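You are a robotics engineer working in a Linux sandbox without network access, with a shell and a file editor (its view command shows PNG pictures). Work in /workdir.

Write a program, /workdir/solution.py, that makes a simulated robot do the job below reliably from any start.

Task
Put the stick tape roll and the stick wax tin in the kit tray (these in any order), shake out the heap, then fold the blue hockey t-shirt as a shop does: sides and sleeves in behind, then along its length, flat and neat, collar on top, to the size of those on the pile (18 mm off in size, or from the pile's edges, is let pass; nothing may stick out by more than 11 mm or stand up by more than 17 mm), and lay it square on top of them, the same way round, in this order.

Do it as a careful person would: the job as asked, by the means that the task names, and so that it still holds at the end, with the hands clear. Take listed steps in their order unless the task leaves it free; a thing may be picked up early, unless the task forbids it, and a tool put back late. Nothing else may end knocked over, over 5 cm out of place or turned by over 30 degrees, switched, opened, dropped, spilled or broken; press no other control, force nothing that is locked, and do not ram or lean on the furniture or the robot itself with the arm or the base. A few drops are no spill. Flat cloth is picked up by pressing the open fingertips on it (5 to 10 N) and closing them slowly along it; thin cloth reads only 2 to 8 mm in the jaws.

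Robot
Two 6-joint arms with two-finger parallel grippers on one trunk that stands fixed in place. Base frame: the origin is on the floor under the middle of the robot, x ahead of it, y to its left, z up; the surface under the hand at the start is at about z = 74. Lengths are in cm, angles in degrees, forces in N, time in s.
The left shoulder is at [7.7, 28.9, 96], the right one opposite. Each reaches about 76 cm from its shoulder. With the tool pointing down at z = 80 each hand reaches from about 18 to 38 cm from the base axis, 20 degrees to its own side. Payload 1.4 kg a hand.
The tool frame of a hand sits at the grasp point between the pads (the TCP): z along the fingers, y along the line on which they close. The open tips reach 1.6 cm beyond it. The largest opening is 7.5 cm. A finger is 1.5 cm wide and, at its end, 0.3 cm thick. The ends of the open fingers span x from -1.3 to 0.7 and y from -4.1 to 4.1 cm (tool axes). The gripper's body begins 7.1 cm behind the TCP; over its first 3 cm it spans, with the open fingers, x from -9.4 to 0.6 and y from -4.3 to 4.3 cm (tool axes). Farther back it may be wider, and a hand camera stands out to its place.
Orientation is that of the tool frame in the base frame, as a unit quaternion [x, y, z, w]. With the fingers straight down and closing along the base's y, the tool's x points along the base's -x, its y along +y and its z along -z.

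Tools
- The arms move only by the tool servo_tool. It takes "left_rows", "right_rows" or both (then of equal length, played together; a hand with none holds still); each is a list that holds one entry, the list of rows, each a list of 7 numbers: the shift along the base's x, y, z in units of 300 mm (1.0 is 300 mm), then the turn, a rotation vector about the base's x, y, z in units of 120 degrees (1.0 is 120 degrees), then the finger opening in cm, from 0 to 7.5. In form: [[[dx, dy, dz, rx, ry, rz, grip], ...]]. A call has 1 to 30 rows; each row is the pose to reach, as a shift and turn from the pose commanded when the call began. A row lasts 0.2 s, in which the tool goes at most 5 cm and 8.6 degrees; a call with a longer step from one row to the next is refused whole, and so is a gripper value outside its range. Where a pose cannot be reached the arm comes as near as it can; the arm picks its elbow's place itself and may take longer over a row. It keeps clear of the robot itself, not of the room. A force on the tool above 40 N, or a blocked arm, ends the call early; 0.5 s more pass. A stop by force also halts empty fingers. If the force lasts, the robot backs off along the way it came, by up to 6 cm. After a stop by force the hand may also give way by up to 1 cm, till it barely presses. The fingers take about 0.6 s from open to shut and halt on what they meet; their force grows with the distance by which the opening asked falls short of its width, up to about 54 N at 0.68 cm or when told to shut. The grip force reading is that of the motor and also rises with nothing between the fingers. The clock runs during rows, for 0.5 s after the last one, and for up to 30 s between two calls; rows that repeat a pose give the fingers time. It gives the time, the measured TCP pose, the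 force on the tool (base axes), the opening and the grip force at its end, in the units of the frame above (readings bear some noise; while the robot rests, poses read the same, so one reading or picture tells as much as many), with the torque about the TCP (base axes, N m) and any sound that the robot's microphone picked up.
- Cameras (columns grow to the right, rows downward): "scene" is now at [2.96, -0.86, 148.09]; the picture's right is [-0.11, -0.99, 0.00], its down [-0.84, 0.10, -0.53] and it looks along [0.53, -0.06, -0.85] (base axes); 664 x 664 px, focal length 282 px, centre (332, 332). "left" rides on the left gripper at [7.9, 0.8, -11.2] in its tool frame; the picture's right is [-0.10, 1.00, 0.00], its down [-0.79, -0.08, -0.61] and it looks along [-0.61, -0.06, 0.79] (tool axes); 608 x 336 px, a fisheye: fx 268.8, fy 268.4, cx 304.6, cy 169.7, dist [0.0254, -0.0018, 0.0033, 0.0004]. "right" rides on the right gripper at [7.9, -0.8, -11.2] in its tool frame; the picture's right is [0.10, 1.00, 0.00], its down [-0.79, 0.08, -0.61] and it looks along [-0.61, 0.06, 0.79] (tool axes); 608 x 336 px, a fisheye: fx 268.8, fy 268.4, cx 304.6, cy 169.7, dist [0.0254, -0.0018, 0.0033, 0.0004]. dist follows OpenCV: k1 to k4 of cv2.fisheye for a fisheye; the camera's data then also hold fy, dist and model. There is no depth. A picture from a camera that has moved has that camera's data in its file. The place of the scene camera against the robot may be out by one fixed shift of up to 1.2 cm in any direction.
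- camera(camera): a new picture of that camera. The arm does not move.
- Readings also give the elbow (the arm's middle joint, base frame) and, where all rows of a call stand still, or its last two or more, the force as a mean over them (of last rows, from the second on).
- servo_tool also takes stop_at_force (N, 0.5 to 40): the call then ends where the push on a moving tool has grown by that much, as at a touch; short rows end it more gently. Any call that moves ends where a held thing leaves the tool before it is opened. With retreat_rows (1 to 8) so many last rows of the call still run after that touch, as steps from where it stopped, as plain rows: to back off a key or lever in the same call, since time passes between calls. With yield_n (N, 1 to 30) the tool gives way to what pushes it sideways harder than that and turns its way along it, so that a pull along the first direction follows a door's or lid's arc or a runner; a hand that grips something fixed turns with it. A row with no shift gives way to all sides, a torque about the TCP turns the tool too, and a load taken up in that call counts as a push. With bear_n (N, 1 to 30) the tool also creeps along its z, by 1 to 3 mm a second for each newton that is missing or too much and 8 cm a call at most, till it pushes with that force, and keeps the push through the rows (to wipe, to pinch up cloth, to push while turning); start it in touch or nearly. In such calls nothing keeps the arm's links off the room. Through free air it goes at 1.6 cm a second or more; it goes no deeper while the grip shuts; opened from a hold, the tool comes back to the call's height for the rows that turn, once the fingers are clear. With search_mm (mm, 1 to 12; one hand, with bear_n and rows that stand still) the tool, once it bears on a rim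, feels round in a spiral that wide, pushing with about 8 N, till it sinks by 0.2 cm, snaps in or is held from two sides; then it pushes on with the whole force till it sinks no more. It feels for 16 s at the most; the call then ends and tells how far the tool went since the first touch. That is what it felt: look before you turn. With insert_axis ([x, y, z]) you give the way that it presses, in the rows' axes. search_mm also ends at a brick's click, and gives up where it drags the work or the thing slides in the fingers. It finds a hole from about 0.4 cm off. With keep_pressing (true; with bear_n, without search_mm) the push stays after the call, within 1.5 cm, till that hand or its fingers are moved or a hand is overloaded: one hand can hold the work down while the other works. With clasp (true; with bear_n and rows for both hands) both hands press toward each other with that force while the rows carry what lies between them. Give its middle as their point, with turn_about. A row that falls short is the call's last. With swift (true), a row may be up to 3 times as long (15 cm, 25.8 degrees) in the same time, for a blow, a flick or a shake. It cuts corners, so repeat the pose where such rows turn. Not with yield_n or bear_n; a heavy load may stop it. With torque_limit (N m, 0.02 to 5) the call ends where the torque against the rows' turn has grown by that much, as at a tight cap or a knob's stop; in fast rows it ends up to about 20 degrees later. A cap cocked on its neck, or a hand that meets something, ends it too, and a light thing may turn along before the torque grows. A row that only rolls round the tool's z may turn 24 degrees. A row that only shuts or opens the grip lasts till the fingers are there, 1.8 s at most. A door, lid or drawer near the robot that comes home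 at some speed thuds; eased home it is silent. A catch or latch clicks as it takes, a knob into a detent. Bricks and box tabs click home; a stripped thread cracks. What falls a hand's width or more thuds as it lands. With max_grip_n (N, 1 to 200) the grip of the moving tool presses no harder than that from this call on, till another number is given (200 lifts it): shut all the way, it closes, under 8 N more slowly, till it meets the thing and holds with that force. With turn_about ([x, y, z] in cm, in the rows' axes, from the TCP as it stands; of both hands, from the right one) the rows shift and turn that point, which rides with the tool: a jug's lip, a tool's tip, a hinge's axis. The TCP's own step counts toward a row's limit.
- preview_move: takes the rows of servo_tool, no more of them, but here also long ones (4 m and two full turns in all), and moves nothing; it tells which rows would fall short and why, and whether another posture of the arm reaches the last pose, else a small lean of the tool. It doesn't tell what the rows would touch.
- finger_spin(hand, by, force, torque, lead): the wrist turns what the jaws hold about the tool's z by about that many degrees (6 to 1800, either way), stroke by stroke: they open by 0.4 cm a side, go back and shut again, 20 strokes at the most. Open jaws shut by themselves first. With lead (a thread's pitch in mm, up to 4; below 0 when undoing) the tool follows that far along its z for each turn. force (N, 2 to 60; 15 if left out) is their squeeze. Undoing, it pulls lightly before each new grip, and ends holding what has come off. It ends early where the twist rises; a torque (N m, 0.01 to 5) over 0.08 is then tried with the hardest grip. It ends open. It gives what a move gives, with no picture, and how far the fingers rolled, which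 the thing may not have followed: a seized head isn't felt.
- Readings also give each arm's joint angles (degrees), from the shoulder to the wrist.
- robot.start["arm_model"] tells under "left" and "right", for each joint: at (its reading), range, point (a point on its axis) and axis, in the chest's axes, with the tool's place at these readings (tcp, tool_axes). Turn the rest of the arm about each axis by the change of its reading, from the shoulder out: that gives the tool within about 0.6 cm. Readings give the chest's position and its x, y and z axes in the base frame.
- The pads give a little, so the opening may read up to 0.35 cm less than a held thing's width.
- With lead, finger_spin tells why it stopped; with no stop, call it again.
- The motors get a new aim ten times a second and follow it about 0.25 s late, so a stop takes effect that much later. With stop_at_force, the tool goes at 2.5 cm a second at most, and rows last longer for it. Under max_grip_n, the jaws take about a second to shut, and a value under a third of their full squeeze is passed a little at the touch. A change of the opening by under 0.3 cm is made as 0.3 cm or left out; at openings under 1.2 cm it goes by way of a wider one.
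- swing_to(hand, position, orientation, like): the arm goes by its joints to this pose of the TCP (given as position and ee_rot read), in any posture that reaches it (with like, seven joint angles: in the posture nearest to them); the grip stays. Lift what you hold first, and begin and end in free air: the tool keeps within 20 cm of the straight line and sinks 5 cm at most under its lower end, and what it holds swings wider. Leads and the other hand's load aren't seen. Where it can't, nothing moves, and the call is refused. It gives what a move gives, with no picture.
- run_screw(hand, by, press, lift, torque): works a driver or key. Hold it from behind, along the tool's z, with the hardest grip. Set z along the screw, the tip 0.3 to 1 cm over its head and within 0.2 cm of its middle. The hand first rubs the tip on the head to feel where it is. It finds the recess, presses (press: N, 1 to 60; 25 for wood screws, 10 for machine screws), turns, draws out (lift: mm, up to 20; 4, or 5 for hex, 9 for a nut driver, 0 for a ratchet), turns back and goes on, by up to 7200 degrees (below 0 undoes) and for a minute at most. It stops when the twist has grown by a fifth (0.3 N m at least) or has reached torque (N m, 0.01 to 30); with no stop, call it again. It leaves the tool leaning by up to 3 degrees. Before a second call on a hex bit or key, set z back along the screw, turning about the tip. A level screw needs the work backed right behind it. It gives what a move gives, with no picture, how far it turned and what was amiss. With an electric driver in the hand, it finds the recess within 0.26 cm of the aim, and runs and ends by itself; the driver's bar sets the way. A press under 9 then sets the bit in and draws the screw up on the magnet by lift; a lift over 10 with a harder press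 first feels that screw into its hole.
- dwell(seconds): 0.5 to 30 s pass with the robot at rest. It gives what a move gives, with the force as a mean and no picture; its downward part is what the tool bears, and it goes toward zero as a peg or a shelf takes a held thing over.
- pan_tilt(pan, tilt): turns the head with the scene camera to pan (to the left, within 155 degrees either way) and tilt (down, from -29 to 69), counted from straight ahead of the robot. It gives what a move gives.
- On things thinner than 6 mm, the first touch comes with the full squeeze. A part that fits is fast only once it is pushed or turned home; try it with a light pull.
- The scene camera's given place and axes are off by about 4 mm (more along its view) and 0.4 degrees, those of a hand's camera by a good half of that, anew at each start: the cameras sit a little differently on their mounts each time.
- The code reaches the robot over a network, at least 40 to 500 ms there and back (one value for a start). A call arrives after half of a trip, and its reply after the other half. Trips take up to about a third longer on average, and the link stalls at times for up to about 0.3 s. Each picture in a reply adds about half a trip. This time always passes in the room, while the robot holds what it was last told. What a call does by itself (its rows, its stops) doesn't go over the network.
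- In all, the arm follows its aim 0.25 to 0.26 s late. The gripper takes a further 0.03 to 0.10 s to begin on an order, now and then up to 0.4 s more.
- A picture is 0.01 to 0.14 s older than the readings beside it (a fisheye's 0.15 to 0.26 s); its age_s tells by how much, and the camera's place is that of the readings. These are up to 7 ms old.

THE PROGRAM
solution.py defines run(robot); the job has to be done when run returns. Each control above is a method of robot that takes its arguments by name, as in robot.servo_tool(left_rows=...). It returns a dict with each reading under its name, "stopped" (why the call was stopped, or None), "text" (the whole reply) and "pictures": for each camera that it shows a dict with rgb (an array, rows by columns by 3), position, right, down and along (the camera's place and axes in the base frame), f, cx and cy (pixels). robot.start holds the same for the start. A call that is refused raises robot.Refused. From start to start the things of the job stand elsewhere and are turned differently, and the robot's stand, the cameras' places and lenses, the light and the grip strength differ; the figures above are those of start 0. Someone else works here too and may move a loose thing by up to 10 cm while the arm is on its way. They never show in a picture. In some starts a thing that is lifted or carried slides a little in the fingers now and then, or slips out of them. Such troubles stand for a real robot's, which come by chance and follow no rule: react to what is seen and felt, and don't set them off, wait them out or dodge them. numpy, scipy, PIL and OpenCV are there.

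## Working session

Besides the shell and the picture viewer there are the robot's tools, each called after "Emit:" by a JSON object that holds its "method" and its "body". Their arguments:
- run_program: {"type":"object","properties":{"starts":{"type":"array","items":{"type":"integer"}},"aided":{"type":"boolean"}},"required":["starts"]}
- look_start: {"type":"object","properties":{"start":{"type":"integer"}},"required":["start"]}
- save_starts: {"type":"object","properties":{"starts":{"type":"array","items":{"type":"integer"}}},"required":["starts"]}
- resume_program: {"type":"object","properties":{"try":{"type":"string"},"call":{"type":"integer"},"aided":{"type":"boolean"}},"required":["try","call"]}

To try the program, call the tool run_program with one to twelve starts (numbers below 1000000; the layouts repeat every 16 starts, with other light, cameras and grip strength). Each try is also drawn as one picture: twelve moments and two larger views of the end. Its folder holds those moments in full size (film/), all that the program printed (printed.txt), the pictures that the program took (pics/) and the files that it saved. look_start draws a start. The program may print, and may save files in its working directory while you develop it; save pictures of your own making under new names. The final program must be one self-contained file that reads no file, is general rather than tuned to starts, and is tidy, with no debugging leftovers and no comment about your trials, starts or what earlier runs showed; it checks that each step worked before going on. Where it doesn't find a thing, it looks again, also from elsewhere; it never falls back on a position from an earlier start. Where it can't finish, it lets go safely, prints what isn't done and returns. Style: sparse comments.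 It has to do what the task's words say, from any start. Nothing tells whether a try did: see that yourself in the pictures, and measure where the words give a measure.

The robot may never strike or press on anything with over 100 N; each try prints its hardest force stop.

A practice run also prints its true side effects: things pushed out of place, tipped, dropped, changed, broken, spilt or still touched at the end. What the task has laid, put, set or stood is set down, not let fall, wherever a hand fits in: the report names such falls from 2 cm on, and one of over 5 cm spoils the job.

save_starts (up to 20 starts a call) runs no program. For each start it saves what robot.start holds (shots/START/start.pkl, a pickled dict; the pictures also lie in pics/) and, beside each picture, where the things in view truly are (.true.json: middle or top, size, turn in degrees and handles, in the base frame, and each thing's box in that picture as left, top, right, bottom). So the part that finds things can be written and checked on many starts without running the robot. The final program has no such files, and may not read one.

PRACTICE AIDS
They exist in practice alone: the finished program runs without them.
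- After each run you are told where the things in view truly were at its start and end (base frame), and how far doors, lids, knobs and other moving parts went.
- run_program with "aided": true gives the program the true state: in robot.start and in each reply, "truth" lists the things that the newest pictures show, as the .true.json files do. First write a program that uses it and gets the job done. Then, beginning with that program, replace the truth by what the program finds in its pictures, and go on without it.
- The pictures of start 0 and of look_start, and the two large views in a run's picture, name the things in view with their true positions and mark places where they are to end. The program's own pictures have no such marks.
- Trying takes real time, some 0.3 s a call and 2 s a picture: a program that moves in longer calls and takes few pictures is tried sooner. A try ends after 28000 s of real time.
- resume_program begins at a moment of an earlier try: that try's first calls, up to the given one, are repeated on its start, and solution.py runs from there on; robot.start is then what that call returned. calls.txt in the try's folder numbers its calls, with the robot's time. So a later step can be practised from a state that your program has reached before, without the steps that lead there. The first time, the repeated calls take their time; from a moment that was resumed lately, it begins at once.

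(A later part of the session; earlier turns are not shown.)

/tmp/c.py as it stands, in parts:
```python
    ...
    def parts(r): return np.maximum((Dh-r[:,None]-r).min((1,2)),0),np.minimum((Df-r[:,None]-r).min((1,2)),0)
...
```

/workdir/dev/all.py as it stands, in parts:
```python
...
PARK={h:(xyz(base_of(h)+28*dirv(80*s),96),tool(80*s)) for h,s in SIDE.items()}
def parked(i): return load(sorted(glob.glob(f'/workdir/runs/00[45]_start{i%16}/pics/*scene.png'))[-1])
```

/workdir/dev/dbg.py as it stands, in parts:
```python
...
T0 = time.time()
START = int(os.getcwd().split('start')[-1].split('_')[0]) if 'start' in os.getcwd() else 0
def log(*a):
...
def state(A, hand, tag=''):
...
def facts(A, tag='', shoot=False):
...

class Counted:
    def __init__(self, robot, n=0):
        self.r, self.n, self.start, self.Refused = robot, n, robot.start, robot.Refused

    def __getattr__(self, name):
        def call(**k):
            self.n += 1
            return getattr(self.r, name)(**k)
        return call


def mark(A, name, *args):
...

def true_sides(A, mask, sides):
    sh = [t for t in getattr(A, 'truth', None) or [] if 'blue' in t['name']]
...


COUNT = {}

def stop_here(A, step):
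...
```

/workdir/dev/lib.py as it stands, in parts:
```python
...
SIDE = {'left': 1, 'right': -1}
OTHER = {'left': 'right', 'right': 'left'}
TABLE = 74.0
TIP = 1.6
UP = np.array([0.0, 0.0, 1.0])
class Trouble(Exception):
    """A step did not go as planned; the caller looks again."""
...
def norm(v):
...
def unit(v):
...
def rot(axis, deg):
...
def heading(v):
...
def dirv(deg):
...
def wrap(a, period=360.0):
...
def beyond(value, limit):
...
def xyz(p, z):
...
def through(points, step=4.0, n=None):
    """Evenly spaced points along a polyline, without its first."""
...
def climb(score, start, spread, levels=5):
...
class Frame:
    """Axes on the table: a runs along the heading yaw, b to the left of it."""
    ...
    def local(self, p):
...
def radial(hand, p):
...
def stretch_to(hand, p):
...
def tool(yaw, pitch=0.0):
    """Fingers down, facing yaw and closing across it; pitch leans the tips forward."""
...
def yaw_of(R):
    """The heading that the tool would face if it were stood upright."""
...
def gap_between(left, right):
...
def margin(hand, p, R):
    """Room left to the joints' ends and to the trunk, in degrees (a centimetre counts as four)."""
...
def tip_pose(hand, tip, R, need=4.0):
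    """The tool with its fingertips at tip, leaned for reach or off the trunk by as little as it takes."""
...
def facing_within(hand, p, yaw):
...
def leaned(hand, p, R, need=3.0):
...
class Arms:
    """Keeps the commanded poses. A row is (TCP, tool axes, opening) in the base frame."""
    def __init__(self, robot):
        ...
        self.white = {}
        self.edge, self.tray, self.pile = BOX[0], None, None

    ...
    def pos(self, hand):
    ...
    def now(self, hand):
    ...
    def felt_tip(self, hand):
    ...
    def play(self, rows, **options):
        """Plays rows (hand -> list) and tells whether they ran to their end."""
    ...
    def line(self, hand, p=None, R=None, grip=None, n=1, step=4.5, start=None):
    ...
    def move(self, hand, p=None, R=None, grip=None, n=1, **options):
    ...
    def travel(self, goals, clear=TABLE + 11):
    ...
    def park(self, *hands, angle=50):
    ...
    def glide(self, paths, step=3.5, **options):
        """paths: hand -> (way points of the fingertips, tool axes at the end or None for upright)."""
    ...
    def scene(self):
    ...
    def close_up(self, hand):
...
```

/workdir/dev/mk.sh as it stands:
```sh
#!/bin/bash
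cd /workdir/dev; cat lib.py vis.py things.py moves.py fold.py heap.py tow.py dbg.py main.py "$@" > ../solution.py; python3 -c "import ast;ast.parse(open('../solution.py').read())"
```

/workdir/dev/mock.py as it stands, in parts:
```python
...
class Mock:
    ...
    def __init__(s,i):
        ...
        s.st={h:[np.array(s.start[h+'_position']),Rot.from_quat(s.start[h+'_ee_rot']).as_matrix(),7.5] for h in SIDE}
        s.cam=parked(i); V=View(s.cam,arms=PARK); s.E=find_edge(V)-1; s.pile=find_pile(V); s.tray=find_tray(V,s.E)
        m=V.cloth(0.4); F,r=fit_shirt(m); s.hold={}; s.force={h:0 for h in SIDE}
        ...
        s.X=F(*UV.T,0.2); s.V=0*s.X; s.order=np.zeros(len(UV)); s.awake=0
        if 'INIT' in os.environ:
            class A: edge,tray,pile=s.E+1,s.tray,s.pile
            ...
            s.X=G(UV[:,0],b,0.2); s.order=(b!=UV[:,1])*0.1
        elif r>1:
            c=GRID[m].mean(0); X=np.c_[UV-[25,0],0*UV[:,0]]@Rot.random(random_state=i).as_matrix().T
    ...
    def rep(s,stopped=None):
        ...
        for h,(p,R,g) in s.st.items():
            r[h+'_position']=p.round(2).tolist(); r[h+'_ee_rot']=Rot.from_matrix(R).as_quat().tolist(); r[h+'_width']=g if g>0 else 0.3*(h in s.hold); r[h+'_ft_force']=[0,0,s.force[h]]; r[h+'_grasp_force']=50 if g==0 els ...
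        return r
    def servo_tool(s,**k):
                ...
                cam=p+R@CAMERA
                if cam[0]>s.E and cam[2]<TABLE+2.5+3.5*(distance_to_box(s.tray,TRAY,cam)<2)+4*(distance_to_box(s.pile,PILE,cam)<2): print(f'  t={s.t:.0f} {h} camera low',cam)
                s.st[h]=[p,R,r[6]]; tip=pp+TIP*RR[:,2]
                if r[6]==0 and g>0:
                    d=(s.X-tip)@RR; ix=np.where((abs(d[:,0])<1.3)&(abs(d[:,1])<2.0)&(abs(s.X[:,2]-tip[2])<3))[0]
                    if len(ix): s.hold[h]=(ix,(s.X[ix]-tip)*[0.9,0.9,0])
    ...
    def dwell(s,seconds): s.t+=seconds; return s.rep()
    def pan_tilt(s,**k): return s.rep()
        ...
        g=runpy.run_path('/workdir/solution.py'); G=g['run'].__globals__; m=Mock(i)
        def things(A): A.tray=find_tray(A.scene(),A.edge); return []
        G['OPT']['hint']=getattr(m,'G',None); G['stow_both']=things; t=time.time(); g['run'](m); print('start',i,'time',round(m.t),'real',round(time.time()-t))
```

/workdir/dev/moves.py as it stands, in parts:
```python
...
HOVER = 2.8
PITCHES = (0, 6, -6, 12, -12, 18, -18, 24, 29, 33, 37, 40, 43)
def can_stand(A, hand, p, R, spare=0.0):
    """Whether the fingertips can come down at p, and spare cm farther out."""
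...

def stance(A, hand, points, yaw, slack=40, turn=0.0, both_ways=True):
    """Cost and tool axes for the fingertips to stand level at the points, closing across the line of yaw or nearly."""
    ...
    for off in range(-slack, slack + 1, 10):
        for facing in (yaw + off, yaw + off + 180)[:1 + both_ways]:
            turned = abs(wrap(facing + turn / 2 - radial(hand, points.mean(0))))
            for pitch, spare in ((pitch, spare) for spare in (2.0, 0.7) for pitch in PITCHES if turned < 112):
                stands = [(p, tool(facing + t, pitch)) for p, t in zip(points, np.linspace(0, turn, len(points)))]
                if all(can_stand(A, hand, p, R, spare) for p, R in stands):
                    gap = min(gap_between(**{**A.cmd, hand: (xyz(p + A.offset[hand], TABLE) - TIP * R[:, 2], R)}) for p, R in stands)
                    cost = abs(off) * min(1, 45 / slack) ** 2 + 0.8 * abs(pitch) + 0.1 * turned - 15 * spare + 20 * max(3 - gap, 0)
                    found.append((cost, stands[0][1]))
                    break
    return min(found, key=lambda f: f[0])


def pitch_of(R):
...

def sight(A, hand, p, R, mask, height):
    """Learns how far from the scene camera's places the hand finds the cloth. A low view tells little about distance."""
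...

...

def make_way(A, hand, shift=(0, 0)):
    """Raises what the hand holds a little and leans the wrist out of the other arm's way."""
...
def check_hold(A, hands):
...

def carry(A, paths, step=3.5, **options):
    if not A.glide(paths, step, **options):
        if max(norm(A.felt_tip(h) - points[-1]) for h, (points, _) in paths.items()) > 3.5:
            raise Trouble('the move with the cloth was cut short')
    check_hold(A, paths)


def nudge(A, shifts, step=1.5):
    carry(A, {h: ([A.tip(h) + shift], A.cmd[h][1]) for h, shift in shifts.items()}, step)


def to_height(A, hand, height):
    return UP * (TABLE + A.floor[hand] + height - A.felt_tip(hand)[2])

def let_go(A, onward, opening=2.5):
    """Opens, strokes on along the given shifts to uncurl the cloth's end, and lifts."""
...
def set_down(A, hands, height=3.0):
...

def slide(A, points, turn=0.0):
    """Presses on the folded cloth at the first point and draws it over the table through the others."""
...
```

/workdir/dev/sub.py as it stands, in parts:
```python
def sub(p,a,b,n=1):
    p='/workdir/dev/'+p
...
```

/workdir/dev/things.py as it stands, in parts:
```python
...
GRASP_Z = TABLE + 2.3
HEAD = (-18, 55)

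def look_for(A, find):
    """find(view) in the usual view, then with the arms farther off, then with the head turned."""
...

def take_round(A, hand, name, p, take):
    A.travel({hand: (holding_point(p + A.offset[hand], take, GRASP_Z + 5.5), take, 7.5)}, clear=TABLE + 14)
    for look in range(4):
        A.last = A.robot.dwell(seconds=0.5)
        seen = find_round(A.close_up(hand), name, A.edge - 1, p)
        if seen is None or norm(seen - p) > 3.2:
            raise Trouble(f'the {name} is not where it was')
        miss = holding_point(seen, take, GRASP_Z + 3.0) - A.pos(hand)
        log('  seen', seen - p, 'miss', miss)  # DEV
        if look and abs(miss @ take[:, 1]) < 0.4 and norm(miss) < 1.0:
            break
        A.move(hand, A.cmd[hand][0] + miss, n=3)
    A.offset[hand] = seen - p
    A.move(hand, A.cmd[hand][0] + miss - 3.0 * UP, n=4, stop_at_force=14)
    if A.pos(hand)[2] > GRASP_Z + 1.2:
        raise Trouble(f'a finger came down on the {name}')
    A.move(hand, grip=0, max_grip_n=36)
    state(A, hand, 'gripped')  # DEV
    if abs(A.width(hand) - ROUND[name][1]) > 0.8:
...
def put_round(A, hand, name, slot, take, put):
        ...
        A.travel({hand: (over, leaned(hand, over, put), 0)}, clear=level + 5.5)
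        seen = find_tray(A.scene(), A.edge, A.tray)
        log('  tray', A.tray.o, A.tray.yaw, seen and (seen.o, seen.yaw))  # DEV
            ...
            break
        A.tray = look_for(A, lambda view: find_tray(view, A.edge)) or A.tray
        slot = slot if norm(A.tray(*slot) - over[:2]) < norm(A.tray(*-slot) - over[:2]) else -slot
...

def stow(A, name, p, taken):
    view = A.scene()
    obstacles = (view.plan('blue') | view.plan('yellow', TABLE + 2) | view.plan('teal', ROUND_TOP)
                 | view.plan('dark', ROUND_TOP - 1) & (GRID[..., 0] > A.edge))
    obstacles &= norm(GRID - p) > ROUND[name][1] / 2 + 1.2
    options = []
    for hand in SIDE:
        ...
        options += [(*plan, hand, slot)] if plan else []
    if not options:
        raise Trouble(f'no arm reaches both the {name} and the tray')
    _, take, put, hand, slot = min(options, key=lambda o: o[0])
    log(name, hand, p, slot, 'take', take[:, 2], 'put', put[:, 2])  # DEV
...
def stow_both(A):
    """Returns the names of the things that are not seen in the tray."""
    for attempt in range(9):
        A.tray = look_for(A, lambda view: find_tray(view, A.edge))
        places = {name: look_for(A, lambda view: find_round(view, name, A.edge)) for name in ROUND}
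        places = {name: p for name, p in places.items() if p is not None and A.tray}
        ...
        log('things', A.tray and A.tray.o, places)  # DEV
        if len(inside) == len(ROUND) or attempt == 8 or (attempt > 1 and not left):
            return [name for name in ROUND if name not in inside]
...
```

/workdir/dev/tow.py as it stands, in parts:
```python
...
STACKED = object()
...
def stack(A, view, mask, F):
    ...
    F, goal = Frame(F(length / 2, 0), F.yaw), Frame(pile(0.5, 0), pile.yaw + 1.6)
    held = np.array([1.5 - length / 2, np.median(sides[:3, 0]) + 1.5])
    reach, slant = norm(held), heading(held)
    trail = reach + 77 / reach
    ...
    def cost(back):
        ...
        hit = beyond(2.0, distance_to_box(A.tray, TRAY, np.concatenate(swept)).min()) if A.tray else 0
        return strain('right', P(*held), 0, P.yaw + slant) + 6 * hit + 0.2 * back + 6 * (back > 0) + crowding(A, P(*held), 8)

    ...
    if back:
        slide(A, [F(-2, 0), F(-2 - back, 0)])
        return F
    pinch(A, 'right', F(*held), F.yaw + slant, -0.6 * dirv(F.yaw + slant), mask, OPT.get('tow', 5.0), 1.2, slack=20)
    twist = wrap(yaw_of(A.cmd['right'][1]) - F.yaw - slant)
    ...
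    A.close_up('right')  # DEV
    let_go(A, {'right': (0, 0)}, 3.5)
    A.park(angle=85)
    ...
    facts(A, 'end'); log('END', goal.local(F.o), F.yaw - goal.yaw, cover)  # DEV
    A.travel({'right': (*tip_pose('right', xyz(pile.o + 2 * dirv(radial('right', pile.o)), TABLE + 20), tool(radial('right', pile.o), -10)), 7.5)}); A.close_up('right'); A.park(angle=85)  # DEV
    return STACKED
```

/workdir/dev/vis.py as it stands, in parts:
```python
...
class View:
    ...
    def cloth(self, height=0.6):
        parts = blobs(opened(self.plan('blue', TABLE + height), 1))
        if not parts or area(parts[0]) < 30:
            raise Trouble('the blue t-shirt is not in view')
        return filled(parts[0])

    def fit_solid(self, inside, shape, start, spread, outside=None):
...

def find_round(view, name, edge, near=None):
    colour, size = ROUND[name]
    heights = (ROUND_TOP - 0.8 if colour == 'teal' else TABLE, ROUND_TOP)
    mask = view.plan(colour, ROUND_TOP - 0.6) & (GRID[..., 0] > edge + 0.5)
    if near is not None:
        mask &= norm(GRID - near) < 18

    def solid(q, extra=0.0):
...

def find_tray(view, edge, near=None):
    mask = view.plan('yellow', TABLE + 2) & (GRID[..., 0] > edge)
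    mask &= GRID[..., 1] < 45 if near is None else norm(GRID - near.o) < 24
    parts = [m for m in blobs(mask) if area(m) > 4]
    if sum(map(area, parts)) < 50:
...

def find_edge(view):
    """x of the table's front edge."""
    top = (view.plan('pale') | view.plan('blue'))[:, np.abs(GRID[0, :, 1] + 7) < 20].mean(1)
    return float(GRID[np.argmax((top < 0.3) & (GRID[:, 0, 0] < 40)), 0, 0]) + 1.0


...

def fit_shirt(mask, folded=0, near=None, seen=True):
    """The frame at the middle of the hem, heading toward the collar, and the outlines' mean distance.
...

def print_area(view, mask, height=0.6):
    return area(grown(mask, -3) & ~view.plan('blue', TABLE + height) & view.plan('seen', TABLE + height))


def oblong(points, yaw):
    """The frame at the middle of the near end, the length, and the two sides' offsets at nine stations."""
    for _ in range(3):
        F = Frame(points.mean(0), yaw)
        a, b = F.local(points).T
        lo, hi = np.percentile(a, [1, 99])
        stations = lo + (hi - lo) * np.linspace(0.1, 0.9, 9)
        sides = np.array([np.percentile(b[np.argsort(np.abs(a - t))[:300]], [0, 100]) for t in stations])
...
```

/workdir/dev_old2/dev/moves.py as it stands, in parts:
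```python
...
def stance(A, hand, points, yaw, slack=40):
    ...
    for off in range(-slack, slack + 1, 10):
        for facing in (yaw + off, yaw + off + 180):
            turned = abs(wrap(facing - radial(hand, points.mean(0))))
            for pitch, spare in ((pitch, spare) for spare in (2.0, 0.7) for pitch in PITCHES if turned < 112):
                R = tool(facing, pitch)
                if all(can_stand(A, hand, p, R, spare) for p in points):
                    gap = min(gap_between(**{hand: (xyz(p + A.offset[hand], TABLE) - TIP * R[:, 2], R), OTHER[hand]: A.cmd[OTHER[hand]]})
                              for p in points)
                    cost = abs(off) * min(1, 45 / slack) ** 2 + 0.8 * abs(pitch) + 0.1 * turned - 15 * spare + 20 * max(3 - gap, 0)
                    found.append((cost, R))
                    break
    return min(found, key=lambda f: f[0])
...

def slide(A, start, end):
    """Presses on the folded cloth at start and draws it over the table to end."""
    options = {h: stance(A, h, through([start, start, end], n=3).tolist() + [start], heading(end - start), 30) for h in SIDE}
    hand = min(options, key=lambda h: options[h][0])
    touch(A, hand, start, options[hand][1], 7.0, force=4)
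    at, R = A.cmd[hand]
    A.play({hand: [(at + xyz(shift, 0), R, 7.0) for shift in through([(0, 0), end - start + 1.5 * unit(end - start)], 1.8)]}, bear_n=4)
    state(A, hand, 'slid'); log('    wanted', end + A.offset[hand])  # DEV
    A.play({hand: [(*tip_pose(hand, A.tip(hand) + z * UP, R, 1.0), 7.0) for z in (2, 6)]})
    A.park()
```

View /workdir/v/a.png

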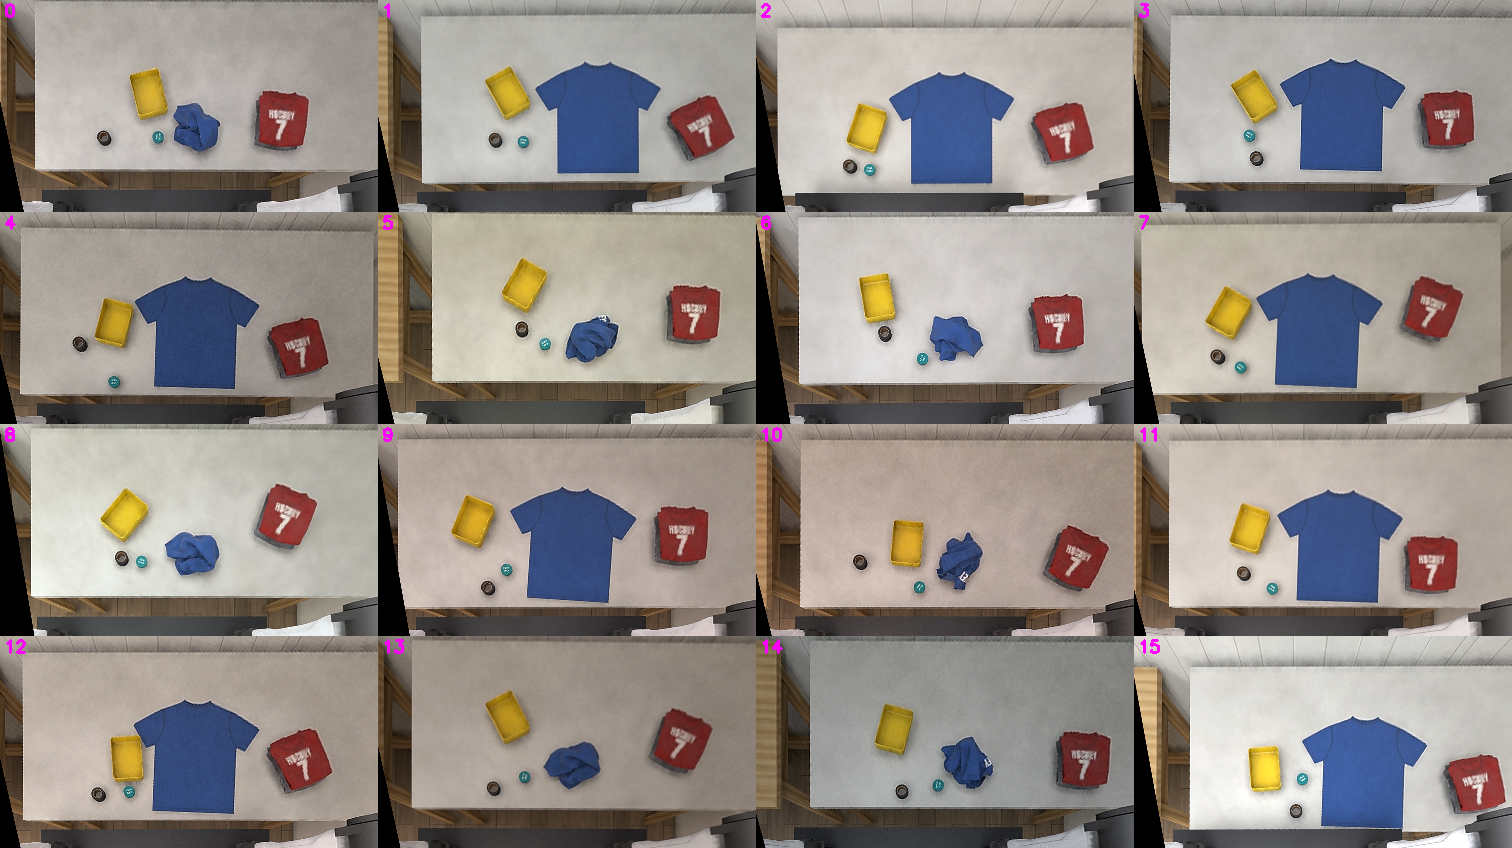

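```bash
cd /workdir/dev; python3 - <<'E'
from sub import sub
import re
# ---- lib
sub('lib.py',"self.edge, self.tray, self.pile = BOX[0], None, None","self.edge, self.end = BOX[0], BOX[3]\n        self.tray = self.tray_home = self.pile = None")
# ---- vis
sub('vis.py','''def find_round(view, name, edge, near=None):
    colour, size = ROUND[name]
    heights = (ROUND_TOP - 0.8 if colour == 'teal' else TABLE, ROUND_TOP)
    mask = view.plan(colour, ROUND_TOP - 0.6) & (GRID[..., 0] > edge + 0.5)
    if near is not None:
        mask &= norm(GRID - near) < 18
''','''def find_round(view, name, where):
    colour, size = ROUND[name]
    heights = (ROUND_TOP - 0.8 if colour == 'teal' else TABLE, ROUND_TOP)
    mask = view.plan(colour, ROUND_TOP - 0.6) & where
''')
sub('vis.py','''def find_tray(view, edge, near=None):
    mask = view.plan('yellow', TABLE + 2) & (GRID[..., 0] > edge)
    mask &= GRID[..., 1] < 45 if near is None else norm(GRID - near.o) < 24
''','''def find_tray(view, where, near=None):
    mask = view.plan('yellow', TABLE + 2) & where
    if near is not None:
        mask &= norm(GRID - near.o) < 24
''')
sub('vis.py','''def find_edge(view):
    """x of the table's front edge."""
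    top = (view.plan('pale') | view.plan('blue'))[:, np.abs(GRID[0, :, 1] + 7) < 20].mean(1)
    return float(GRID[np.argmax((top < 0.3) & (GRID[:, 0, 0] < 40)), 0, 0]) + 1.0
''','''def find_table(view):
    """x just within the table's front edge, and y of its left end."""
    top, x, y = view.plan('pale') | view.plan('blue'), GRID[:, 0, 0], GRID[0, :, 1]
    edge = x[np.argmax((top[:, np.abs(y + 7) < 20].mean(1) < 0.3) & (x < 40))] + 1.0
    return float(edge), float(y[np.argmax(top[(x > edge + 2) & (x < 80)].mean(0) > 0.4)])
''')
s=open('vis.py').read()
a=s.index('def fit_shirt'); b=s.index('def print_area')
s=s[:a]+'''def outline_fit(mask, rim, starts, seen=True, stay=0.0):
    """Lays the points rim, given in a frame, on the mask's outline. Returns that frame and their mean distance."""
    field, middle = np.where(seen, outside_by(mask), 0.4), rim.mean(0)
    starts = [np.array([*F(*middle), F.yaw]) for F in starts]

    def misfit(q):
        return np.abs(sample(field, to_cell(Frame(q, q[2])(*(rim - middle).T)), 9)).mean()

    first = min(starts, key=misfit)
    q, _ = climb(lambda q: -misfit(q) - stay * norm((q - first) * [1, 1, 0.2]) ** 2, first, (1, 1, 4))
    return Frame(Frame(q, q[2])(*-middle), q[2]), float(misfit(q))


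def fit_shirt(mask, folded=0, near=None, seen=True):
    """The frame at the middle of the hem, heading toward the collar, and the misfit.

    folded names the side that is turned in: 1 for the left, -1 for the right."""
    rim, centre = through([*SHIRT, SHIRT[0]], 1.0), GRID[mask].mean(0)
    yaws = range(-180, 180, 10) if near is None else near + np.arange(-20, 21, 5)
    return outline_fit(mask, rim[folded * rim[:, 1] < 7], [Frame(Frame(centre, a)(-MIDDLE, 4 * folded), a) for a in yaws], seen)


def fit_part(mask, F, near):
    """The t-shirt's frame as the stretch of its outline round the point near has it."""
    rim = through([*SHIRT, SHIRT[0]], 0.7)
    return outline_fit(mask, rim[norm(rim - near) < 10], [F], stay=0.01)[0]


def corners_of(mask):
    """Where the outline juts out, the sharpest first."""
    rim = max(contours(mask), key=len)[:, 0]
    share = cv2.GaussianBlur(mask.astype(np.float32), (0, 0), 1.8 / RES)[rim[:, 1], rim[:, 0]]
    rim, found = to_base(rim), []
    for i in np.argsort(share):
        if share[i] < 0.44 and share[i] <= share[norm(rim - rim[i]) < 2].min() and all(norm(rim[i] - p) > 3 for p in found):
            found.append(rim[i])
    return found


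def inward_at(mask, p):
    return unit(GRID[mask & (norm(GRID - p) < 5)].mean(0) - p)


def find_hems(mask, seen):
    """Straight ends of the outline that are as wide as the hem and have square corners: (misfit, frame, width)."""
    corners, found = corners_of(mask), []
    for p, q in ((p, q) for p in corners for q in corners if 32 < norm(p - q) < 39.5):
        H, half = Frame((p + q) / 2, heading(p - q) - 90), norm(p - q) / 2 + 0.3
        if sample(mask, to_cell(H(np.full(9, 6), np.linspace(-12, 12, 9)))).min() > 0.5:
            H, misfit = outline_fit(mask, through([(14, half), (0, half), (0, -half), (14, -half)], 1.0), [H], seen)
            found.append((misfit, H, 2 * half))
    return sorted(found, key=lambda f: f[0])


'''+s[b:]
s=s.replace('''def print_area(view, mask, height=0.6):
    return area(grown(mask, -3) & ~view.plan('blue', TABLE + height) & view.plan('seen', TABLE + height))
''','''def print_area(view, mask, height=0.6):
    return area(grown(mask, -3) & ~view.plan('blue', TABLE + height) & view.plan('seen', TABLE + height))


def print_shows(view, corners):
    """Whether the print faces the camera on the part of the hanging t-shirt that lies between the corners."""
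    shirt = filled(closed(view.masks['blue'], 4))
    marks = grown(shirt, -3) & view.covered(corners) & ~view.masks['blue'] & view.masks['seen']
    log('  print pixels', int(marks.sum()))  # DEV
    return marks.sum() > 60
''')
s=s.replace('''        parts = blobs(opened(self.plan('blue', TABLE + height), 1))
        if not parts or area(parts[0]) < 30:
            raise Trouble('the blue t-shirt is not in view')
        return filled(parts[0])
''','''        parts = blobs(opened(self.plan('blue', TABLE + height), 1))
        if not parts or area(parts[0]) < 30:
            raise Trouble('the blue t-shirt is not in view')
        return filled(parts[0])
''')
open('vis.py','w').write(s)

# ---- things
sub('things.py','''def look_for(A, find):''','''def on_table(A, spare=0.0):
    return (GRID[..., 0] > A.edge - spare) & (GRID[..., 1] < A.end + spare - 1)


def look_for(A, find):''')
sub('things.py','''def take_round(A, hand, name, p, take):
    A.travel({hand: (holding_point(p + A.offset[hand], take, GRASP_Z + 5.5), take, 7.5)}, clear=TABLE + 14)
    for look in range(4):
        A.last = A.robot.dwell(seconds=0.5)
        seen = find_round(A.close_up(hand), name, A.edge - 1, p)
        if seen is None or norm(seen - p) > 3.2:
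            raise Trouble(f'the {name} is not where it was')
        miss = holding_point(seen, take, GRASP_Z + 3.0) - A.pos(hand)
        log('  seen', seen - p, 'miss', miss)  # DEV
        if look and abs(miss @ take[:, 1]) < 0.4 and norm(miss) < 1.0:
            break
        A.move(hand, A.cmd[hand][0] + miss, n=3)
    A.offset[hand] = seen - p
    A.move(hand, A.cmd[hand][0] + miss - 3.0 * UP, n=4, stop_at_force=14)
    if A.pos(hand)[2] > GRASP_Z + 1.2:
        raise Trouble(f'a finger came down on the {name}')
    A.move(hand, grip=0, max_grip_n=36)
''','''def come_down(A, hand, name, p, find, grasp, R, opening):
    """Steers the open fingers by the hand's camera, in which find(view) tells p anew, to the place grasp(p)."""
    A.travel({hand: (grasp(p + A.offset[hand]) + 5.5 * UP, R, opening)}, clear=TABLE + 14)
    for look in range(4):
        A.last = A.robot.dwell(seconds=0.5)
        seen = find(A.close_up(hand))
        if seen is None or norm(seen - p) > 3.5:
            raise Trouble(f'the {name} is not where it was')
        miss = grasp(seen) + 3.0 * UP - A.pos(hand)
        log('  seen', seen - p, 'miss', miss)  # DEV
        if look and abs(miss @ R[:, 1]) < 0.4 and norm(miss) < 1.0:
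            break
        A.move(hand, A.cmd[hand][0] + miss, n=3)
    A.offset[hand] = seen - p
    A.move(hand, A.cmd[hand][0] + miss - 3.0 * UP, n=4, stop_at_force=14)
    if A.pos(hand)[2] > grasp(seen)[2] + 1.2:
        raise Trouble(f'a finger came down on the {name}')


def take_round(A, hand, name, p, take):
    near = on_table(A, 0.5) & (norm(GRID - p) < 18)
    come_down(A, hand, name, p, lambda view: find_round(view, name, near), lambda p: holding_point(p, take, GRASP_Z), take, 7.5)
    A.move(hand, grip=0, max_grip_n=36)
''')
s=open('things.py').read()
s=s.replace("find_tray(A.scene(), A.edge, A.tray)","find_tray(A.scene(), on_table(A), A.tray)").replace("find_tray(view, A.edge)","find_tray(view, on_table(A))").replace("find_round(view, name, A.edge)","find_round(view, name, on_table(A, -0.5))")
s=s.replace('''def stow(A, name, p, taken):
    view = A.scene()
    obstacles = (view.plan('blue') | view.plan('yellow', TABLE + 2) | view.plan('teal', ROUND_TOP)
                 | view.plan('dark', ROUND_TOP - 1) & (GRID[..., 0] > A.edge))
    obstacles &= norm(GRID - p) > ROUND[name][1] / 2 + 1.2
''','''def clutter(A, view):
    return (view.plan('blue') | view.plan('teal', ROUND_TOP) | view.plan('dark', ROUND_TOP - 1)) & on_table(A)


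def tray_grips(T):
    """Places on the tray's walls, each with the heading of its wall."""
    for turn in (0, 90, 180, 270):
        W, (length, width) = Frame(T.o, T.yaw + turn), TRAY[::-1] if turn % 180 else TRAY
        yield from (Frame(W(3.5 - length / 2, s * (width / 2 - 0.3)), W.yaw) for s in (1, -1))


def slide_tray(A, goals):
    """Takes the tray by a wall and slides it to the handiest of the goals."""
    T, hand, options = A.tray, 'left', []
    room = outside_by(clutter(A, A.scene()) & (distance_to_box(T, TRAY, GRID) > 0.5))

    def grasp(p, R):
        return xyz(p, TABLE + 1.7) - TIP * R[:, 2]

    for G in (Frame(goal.o, T.yaw + wrap(goal.yaw + k - T.yaw)) for goal in goals for k in (0, 180)):
        swept = [box_corners(Frame(T.o + (G.o - T.o) * t, T.yaw + (G.yaw - T.yaw) * t), TRAY, [0]) for t in np.linspace(0.1, 1, 10)]
        bump = beyond(2.0, sample(room, to_cell(np.concatenate(swept)), 9).min())
        for ends in zip(tray_grips(T), tray_grips(G)):
            off = [abs(wrap(W.yaw - radial(hand, W.o))) for W in ends]
            for pitch in range(0, 50, 3) if max(off) < 80 else ():
                poses = [(grasp(W.o + A.offset[hand], tool(W.yaw, pitch)), tool(W.yaw, pitch)) for W in ends]
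                if all(margin(hand, p + d, R) >= 2.5 for p, R in poses for d in ((1, 0, 0), 5.5 * UP)):
                    options.append((pitch + 0.2 * sum(off) + 0.1 * abs(G.yaw - T.yaw) + 15 * bump + 0.3 * G.o[1] * (abs(G.o[1] - T.o[1]) > 99), pitch, G, *ends))
                    break
    if not options:
        raise Trouble('the tray is out of reach')
    _, pitch, G, start, end = min(options, key=lambda o: o[0])
    log('TRAY', T.o, T.yaw, 'to', G.o, G.yaw, 'grip', start.o, start.yaw, end.o, end.yaw, 'pitch', pitch, 'cost', _)  # DEV

    def find(view):
        seen = find_tray(view, on_table(A, 2), T)
        return seen and Frame(seen.o, T.yaw + wrap(seen.yaw - T.yaw, 180))(*T.local(start.o))

    R = tool(start.yaw, pitch)
    come_down(A, hand, 'tray', start.o, find, lambda p: grasp(p, R), R, 4.0)
    A.tray_home = A.tray_home or T
    A.move(hand, grip=0, n=2)
    state(A, hand, 'wall')  # DEV
    if 0.03 < A.width(hand) < 1.5:
        at, rows = A.cmd[hand][0], []
        for t in through([[0], [1]], 2 / max(norm(G.o - T.o), 4))[:, 0]:
            W, axes = Frame(T.o + (G.o - T.o) * t, T.yaw + (G.yaw - T.yaw) * t), rot(UP, (G.yaw - T.yaw) * t) @ R
            rows.append((at + grasp(W(*T.local(start.o)), axes) - grasp(start.o, R), axes, 0))
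        A.play({hand: rows})
        state(A, hand, 'slid')  # DEV
    A.move(hand, grip=3.0)
    over = A.cmd[hand][0] + 7 * UP
    A.move(hand, over, leaned(hand, over, A.cmd[hand][1]), n=3)


def bring_tray(A, goals):
    """Tells whether the tray is seen at one of the goals in the end."""
    for attempt in range(5):
        A.tray = look_for(A, lambda view: find_tray(view, on_table(A)))
        log('tray at', A.tray and (A.tray.o, A.tray.yaw), [t for t in getattr(A, 'truth', None) or [] if 'tray' in t['name']])  # DEV
        if A.tray and any(norm(A.tray.o - G.o) < 2.8 and abs(wrap(A.tray.yaw - G.yaw, 180)) < 15 for G in goals):
            return True
        try:
            if A.tray and attempt < 4:
                slide_tray(A, goals)
        except Trouble as trouble:
            print('Trying again:', trouble)
            log('TROUBLE', trouble)  # DEV
    return False


def in_the_way(tray):
    return tray is not None and box_corners(tray, TRAY, [0])[:, 1].min() < 24


def clear_tray(A):
    """Slides the tray to the left, to be put back at the end. Tells whether it did."""
    places = [Frame((x, min(29 + half, A.end - 2 - half)), yaw) for x in (62, 66) for yaw, half in ((0, TRAY[1] / 2), (90, TRAY[0] / 2))]
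    return in_the_way(A.tray) and bring_tray(A, [G for G in places if not in_the_way(Frame(G.o - [0, 2], G.yaw))])


def stow(A, name, p, taken):
    view = A.scene()
    obstacles = (clutter(A, view) | view.plan('yellow', TABLE + 2)) & (norm(GRID - p) > ROUND[name][1] / 2 + 1.2)
''')
s=s.replace(" + 0.3 * G.o[1] * (abs(G.o[1] - T.o[1]) > 99)","")
s=s.replace('''    if not options:
        raise Trouble(f'no arm reaches both the {name} and the tray')
''','''    if (not options or stretch_to('left', A.tray.o) > 59.5) and clear_tray(A):
        return
    if not options:
        raise Trouble(f'no arm reaches both the {name} and the tray')
''')
s=s.replace("for attempt in range(9):","for attempt in range(10):").replace("attempt == 8","attempt == 9")
open('things.py','w').write(s)

# ---- moves
s=open('moves.py').read()
a=s.index('def sight'); b=s.index('def make_way')
s=s[:a]+'''def sight(A, hand, p, mask, height, trust):
    """Learns how far from the scene camera's places the hand finds the cloth, trusting the distance in part."""
    shift, misfit = shift_of_outline(A.close_up(hand), mask, p, A.offset[hand], height + A.floor[hand])
    facing = dirv(yaw_of(A.cmd[hand][1]))
    log('  outline', hand, 'at', p, 'was', A.offset[hand], 'now', shift, 'misfit', misfit, 'pitch', pitch_of(A.cmd[hand][1]), 'yaw', heading(facing))  # DEV
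    found = misfit < 0.9 and norm(shift) < 6
    if found:
        A.offset[hand] = shift + facing * (facing @ (A.offset[hand] - shift)) * (1 - trust)
    return found


def touch(A, hand, p, R, opening, mask=None, thick=0.3, force=6, tilt=0):
    """Sets the open fingertips on the cloth at p, the hand's camera correcting the place. Returns where they are."""
    if R is None:
        raise Trouble('the cloth is out of reach')
    over = xyz(p + A.offset[hand], TABLE + thick + HOVER) - TIP * R[:, 2]
    if norm(over - A.cmd[hand][0]) < 6:
        A.move(hand, over, R, opening, n=2)
    else:
        A.travel({hand: (over, R, opening)}, clear=TABLE + 10 + 2 * thick)
    if mask is not None and not sight(A, hand, p, mask, thick, np.interp(pitch_of(R), (10, 40), (1, 0.35))) and thick < 0.5:
        raise Trouble('the t-shirt is not where it was')
    steeper = (tool(yaw_of(R), pitch) for pitch in np.arange(pitch_of(R), 47, 2))
    R = rot(xyz(dirv(yaw_of(R)), 0), tilt) @ next((R2 for R2 in steeper if can_stand(A, hand, p, R2, 1.2)), R)
    aim = xyz(p + A.offset[hand] - 1.8 * R[:2, 2], TABLE + A.floor[hand] + 0.6)
    low = A.tip(hand) + aim - A.felt_tip(hand) - TIP * R[:, 2]
    before = A.last[hand + '_ft_force'][2]
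    for again in (False, True):
        rows = A.line(hand, A.cmd[hand][0] + (2.0 + thick) * UP) if again else []
        A.play({hand: rows + [(low + lift * UP, R, opening) for lift in (1.2 + thick, 0.6, 0)]})
        for _ in range(3):
            A.play({hand: [A.now(hand)] * 4}, bear_n=force)
            if A.last[hand + '_ft_force'][2] - before > 0.4 * force:
                break
        A.floor[hand] = float(np.clip(A.felt_tip(hand)[2] - TABLE - 0.2, -0.3, 1.2))
        if mask is None or thick > 1.3 or not sight(A, hand, p, mask, thick, 0.8):
            return p
        miss = p + A.offset[hand] - A.felt_tip(hand)[:2]
        state(A, hand, 'touch'); log('    miss', miss, 'along, across', Frame((0, 0), yaw_of(R)).local(miss))  # DEV
        if again or norm(miss) < 0.9:
            return p - miss
        low = low + xyz(miss, 0)


def holds(A, hand):
    return A.grip[hand] == 0 and 0.03 < A.width(hand) < 2.5


def pinch(A, hand, p, yaw, inward, mask, opening=2.8, thick=0.3, least=0.15, **leeway):
    """Pinches the cloth at p; after a miss, farther in, wider and tilted. Returns the point that the inner finger took."""
    usual = A.offset[hand]
    for force, tilt, enough in ((6, 0, least), (8, 5, least), (8, -5, least / 2), (10, 0, 0)):
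        R = stance(A, hand, p, yaw, **leeway)[1]
        taken = touch(A, hand, p, R, opening, mask, thick, force, tilt)
        at, R = A.cmd[hand]
        openings = [*np.arange(opening - 0.6, 1.25, -0.6), 0, 0]
        A.play({hand: [(at + 0.02 * (-1) ** i * UP, R, g) for i, g in enumerate(openings)]}, bear_n=force)
        state(A, hand, 'shut')  # DEV
        at = A.cmd[hand][0]
        for lift in (0.0, 0.5, 1.0):
            if A.width(hand) > 0.03 and (A.last[hand + '_grasp_force'] < 30 or A.width(hand) > 1.5):
                A.move(hand, at + lift * UP, grip=0, n=3)
                state(A, hand, 'wait')  # DEV
        state(A, hand, 'closed' if holds(A, hand) and A.width(hand) >= enough else f'MISS{tilt}')  # DEV
        if holds(A, hand) and A.width(hand) >= enough:
            A.offset[hand] = (A.offset[hand] + usual) / 2
            return taken + R[:2, 1] * np.sign(R[:2, 1] @ inward) * opening / 2
        A.move(hand, grip=opening)
        p, opening = p + inward, min(opening + 0.4, 7.5)
    raise Trouble('the cloth does not come up in the fingers')


'''+s[b:]
a=s.index('def carry'); b=s.index('def nudge')
s=s[:a]+'''def carry(A, paths, step=3.5, **options):
    for _ in range(3):
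        whole = A.glide(paths, step, **options)
        check_hold(A, paths)
        if whole or max(norm(A.felt_tip(h) - points[-1]) for h, (points, _) in paths.items()) < 3.5:
            return
        if 'force' in str(A.last['stopped']):
            break
        paths = {h: ([p for p in points if norm(p - points[-1]) <= norm(A.tip(h) - points[-1])], R) for h, (points, R) in paths.items()}
    raise Trouble('the move with the cloth was cut short')


'''+s[b:]
a=s.index('def slide(')
s=s[:a]+'''def slide(A, start, end):
    """Presses on the folded cloth at start and draws it over the table."""
    options = {h: stance(A, h, [start, *through([start, end], n=3)], heading(end - start), 30) for h in SIDE}
    hand = min(options, key=lambda h: options[h][0])
    touch(A, hand, start, options[hand][1], 7.0, force=4)
    at, R = A.cmd[hand]
    A.play({hand: [(at + xyz(p - start, 0), R, 7.0) for p in through([start, end + 1.5 * unit(end - start)], 1.8)]}, bear_n=4)
    state(A, hand, 'slid'); log('    wanted', end + A.offset[hand])  # DEV
    A.play({hand: [(*tip_pose(hand, A.tip(hand) + z * UP, A.cmd[hand][1], 1.0), 7.0) for z in (2, 6)]})
'''
s=s.replace("slack=40, turn=0.0, both_ways=True","slack=40")
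s=s.replace('''        for facing in (yaw + off, yaw + off + 180)[:1 + both_ways]:
            turned = abs(wrap(facing + turn / 2 - radial(hand, points.mean(0))))
            for pitch, spare in ((pitch, spare) for spare in (2.0, 0.7) for pitch in PITCHES if turned < 112):
                stands = [(p, tool(facing + t, pitch)) for p, t in zip(points, np.linspace(0, turn, len(points)))]
                if all(can_stand(A, hand, p, R, spare) for p, R in stands):
                    gap = min(gap_between(**{**A.cmd, hand: (xyz(p + A.offset[hand], TABLE) - TIP * R[:, 2], R)}) for p, R in stands)
                    cost = abs(off) * min(1, 45 / slack) ** 2 + 0.8 * abs(pitch) + 0.1 * turned - 15 * spare + 20 * max(3 - gap, 0)
                    found.append((cost, stands[0][1]))
                    break
''','''        for facing in (yaw + off, yaw + off + 180):
            turned = abs(wrap(facing - radial(hand, points.mean(0))))
            for pitch, spare in ((pitch, spare) for spare in (2.0, 0.7) for pitch in PITCHES if turned < 112):
                R = tool(facing, pitch)
                if all(can_stand(A, hand, p, R, spare) for p in points):
                    gap = min(gap_between(**{**A.cmd, hand: (xyz(p + A.offset[hand], TABLE) - TIP * R[:, 2], R)}) for p in points)
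                    cost = abs(off) * min(1, 45 / slack) ** 2 + 0.8 * abs(pitch) + 0.1 * turned - 15 * spare + 20 * max(3 - gap, 0)
                    found.append((cost, R))
                    break
''')
open('moves.py','w').write(s)
E
cat > fold.py <<'E'


# ---------------------------------------------------------------- where to fold

HALF = np.array([9.5, 9.7])
HELD = np.array([(1.8, 15.2), (33.8, 21.9)])
LENGTH = 48.6
LEFT_AT_HEM, RIGHT_AT_HEM = ('left', 'right'), ('right', 'left')


def strain(hand, points, height=0.0, facing=None):
    """How awkward it is for the fingertips to be at the points."""
    points = np.reshape(points, (-1, 2))
    if facing is not None:
        height -= 0.13 * beyond(abs(wrap(facing - radial(hand, points[0]), 180)), 15)
    far = stretch_to(hand, points)
    over = beyond(far, 58 + height)
    return float((over + 0.5 * over ** 2 + 4 * beyond(22 + 0.4 * np.clip(far - 44, 0, 16), points[:, 0])).sum())


def crowding(boxes, points, room):
    short = [beyond(room, distance_to_box(box, size, points).min()) for box, size in zip(boxes, (TRAY, PILE)) if box]
    return float(sum(3 * s + 1.5 * s ** 2 for s in short))


def hem_hold(A, G, s):
    """The point of the side seam nearest to the hem that lies on the table."""
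    return G(1.8 + beyond(A.edge + 1, G(1.8, s * 16.4)[0]), s * 16.4)


def side_cost(A, boxes, G, s, hands):
    """For taking up the side s of the t-shirt at G, with one hand at the hem corner and one at the cuff."""
    hem, cuff = hem_hold(A, G, s), G(33.2, s * 23.1)
    camera = cuff - 12 * dirv(radial(hands[1], cuff))
    return (strain(hands[0], hem, np.interp(hem[0], (30, 50), (-5, 0))) + strain(hands[1], cuff, 1.5)
            + beyond(G.local(hem)[0], 2.5) ** 1.5 + crowding(boxes, np.array([hem, cuff]), 5)
            + crowding(boxes, camera, 4) * (stretch_to(hands[1], cuff) > 57))


def turned_in_cost(G, s, hands):
    return sum(strain(h, G(a, s * (2 * half - b - 1.5)), 3) for h, (a, b), half in zip(hands, HELD, HALF))


def shoulder_pull(A, G):
    """How far the strip at G has to slide toward its hem for both hands to reach its shoulders, and at what cost."""
    def cost(pull):
        return (sum(strain(h, G(46.4 - pull, s * 9.5), -1, G.yaw - s * 32) for h, s in SIDE.items())
                + beyond(A.edge - 13, G(-pull, 0)[0]) ** 1.5 + 0.15 * pull + 2 * (pull > 0))

    pull = min(range(0, 31, 2), key=cost)
    return pull, cost(pull)


def rolling_place(A, G):
    """How far along its length the strip at G has to move for the last fold, and at what cost."""
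    def cost(ahead):
        hands = sum(strain(h, G(ahead + 44, s * 8.3), 12 + 6 * math.sin(math.radians(G.yaw))) + strain(h, G(ahead + 5, s * 8.3), 2)
                    for h, s in SIDE.items())
        return hands + 0.6 * (beyond(A.edge + 0.5, G(ahead, np.array([-10, 10]))[:, 0]) ** 1.5).sum() + 0.03 * ahead

    ahead = min(range(-10, 30, 2), key=cost)
    return ahead, cost(ahead)


def plan_first_side(A, F, tray):
    """Cost, place and hands for drawing the open t-shirt by its left side to where all the folds are within reach."""
    boxes = (tray, A.pile)

    def cost(q, hands):
        G = Frame(q, q[2])
        rim = np.concatenate([G(np.arange(0, 52, 3.0), b) for b in (-10.4, 10.4)])
        moved = norm(G.o - F.o) + 0.4 * abs(G.yaw - F.yaw)
        return (strain(hands[1], G(33.8, 19.4), 13) + turned_in_cost(G, 1, hands) + side_cost(A, boxes, G, -1, LEFT_AT_HEM)
                + turned_in_cost(G, -1, LEFT_AT_HEM) + shoulder_pull(A, G)[1] + rolling_place(A, G)[1] + crowding(boxes, rim, 2.5)
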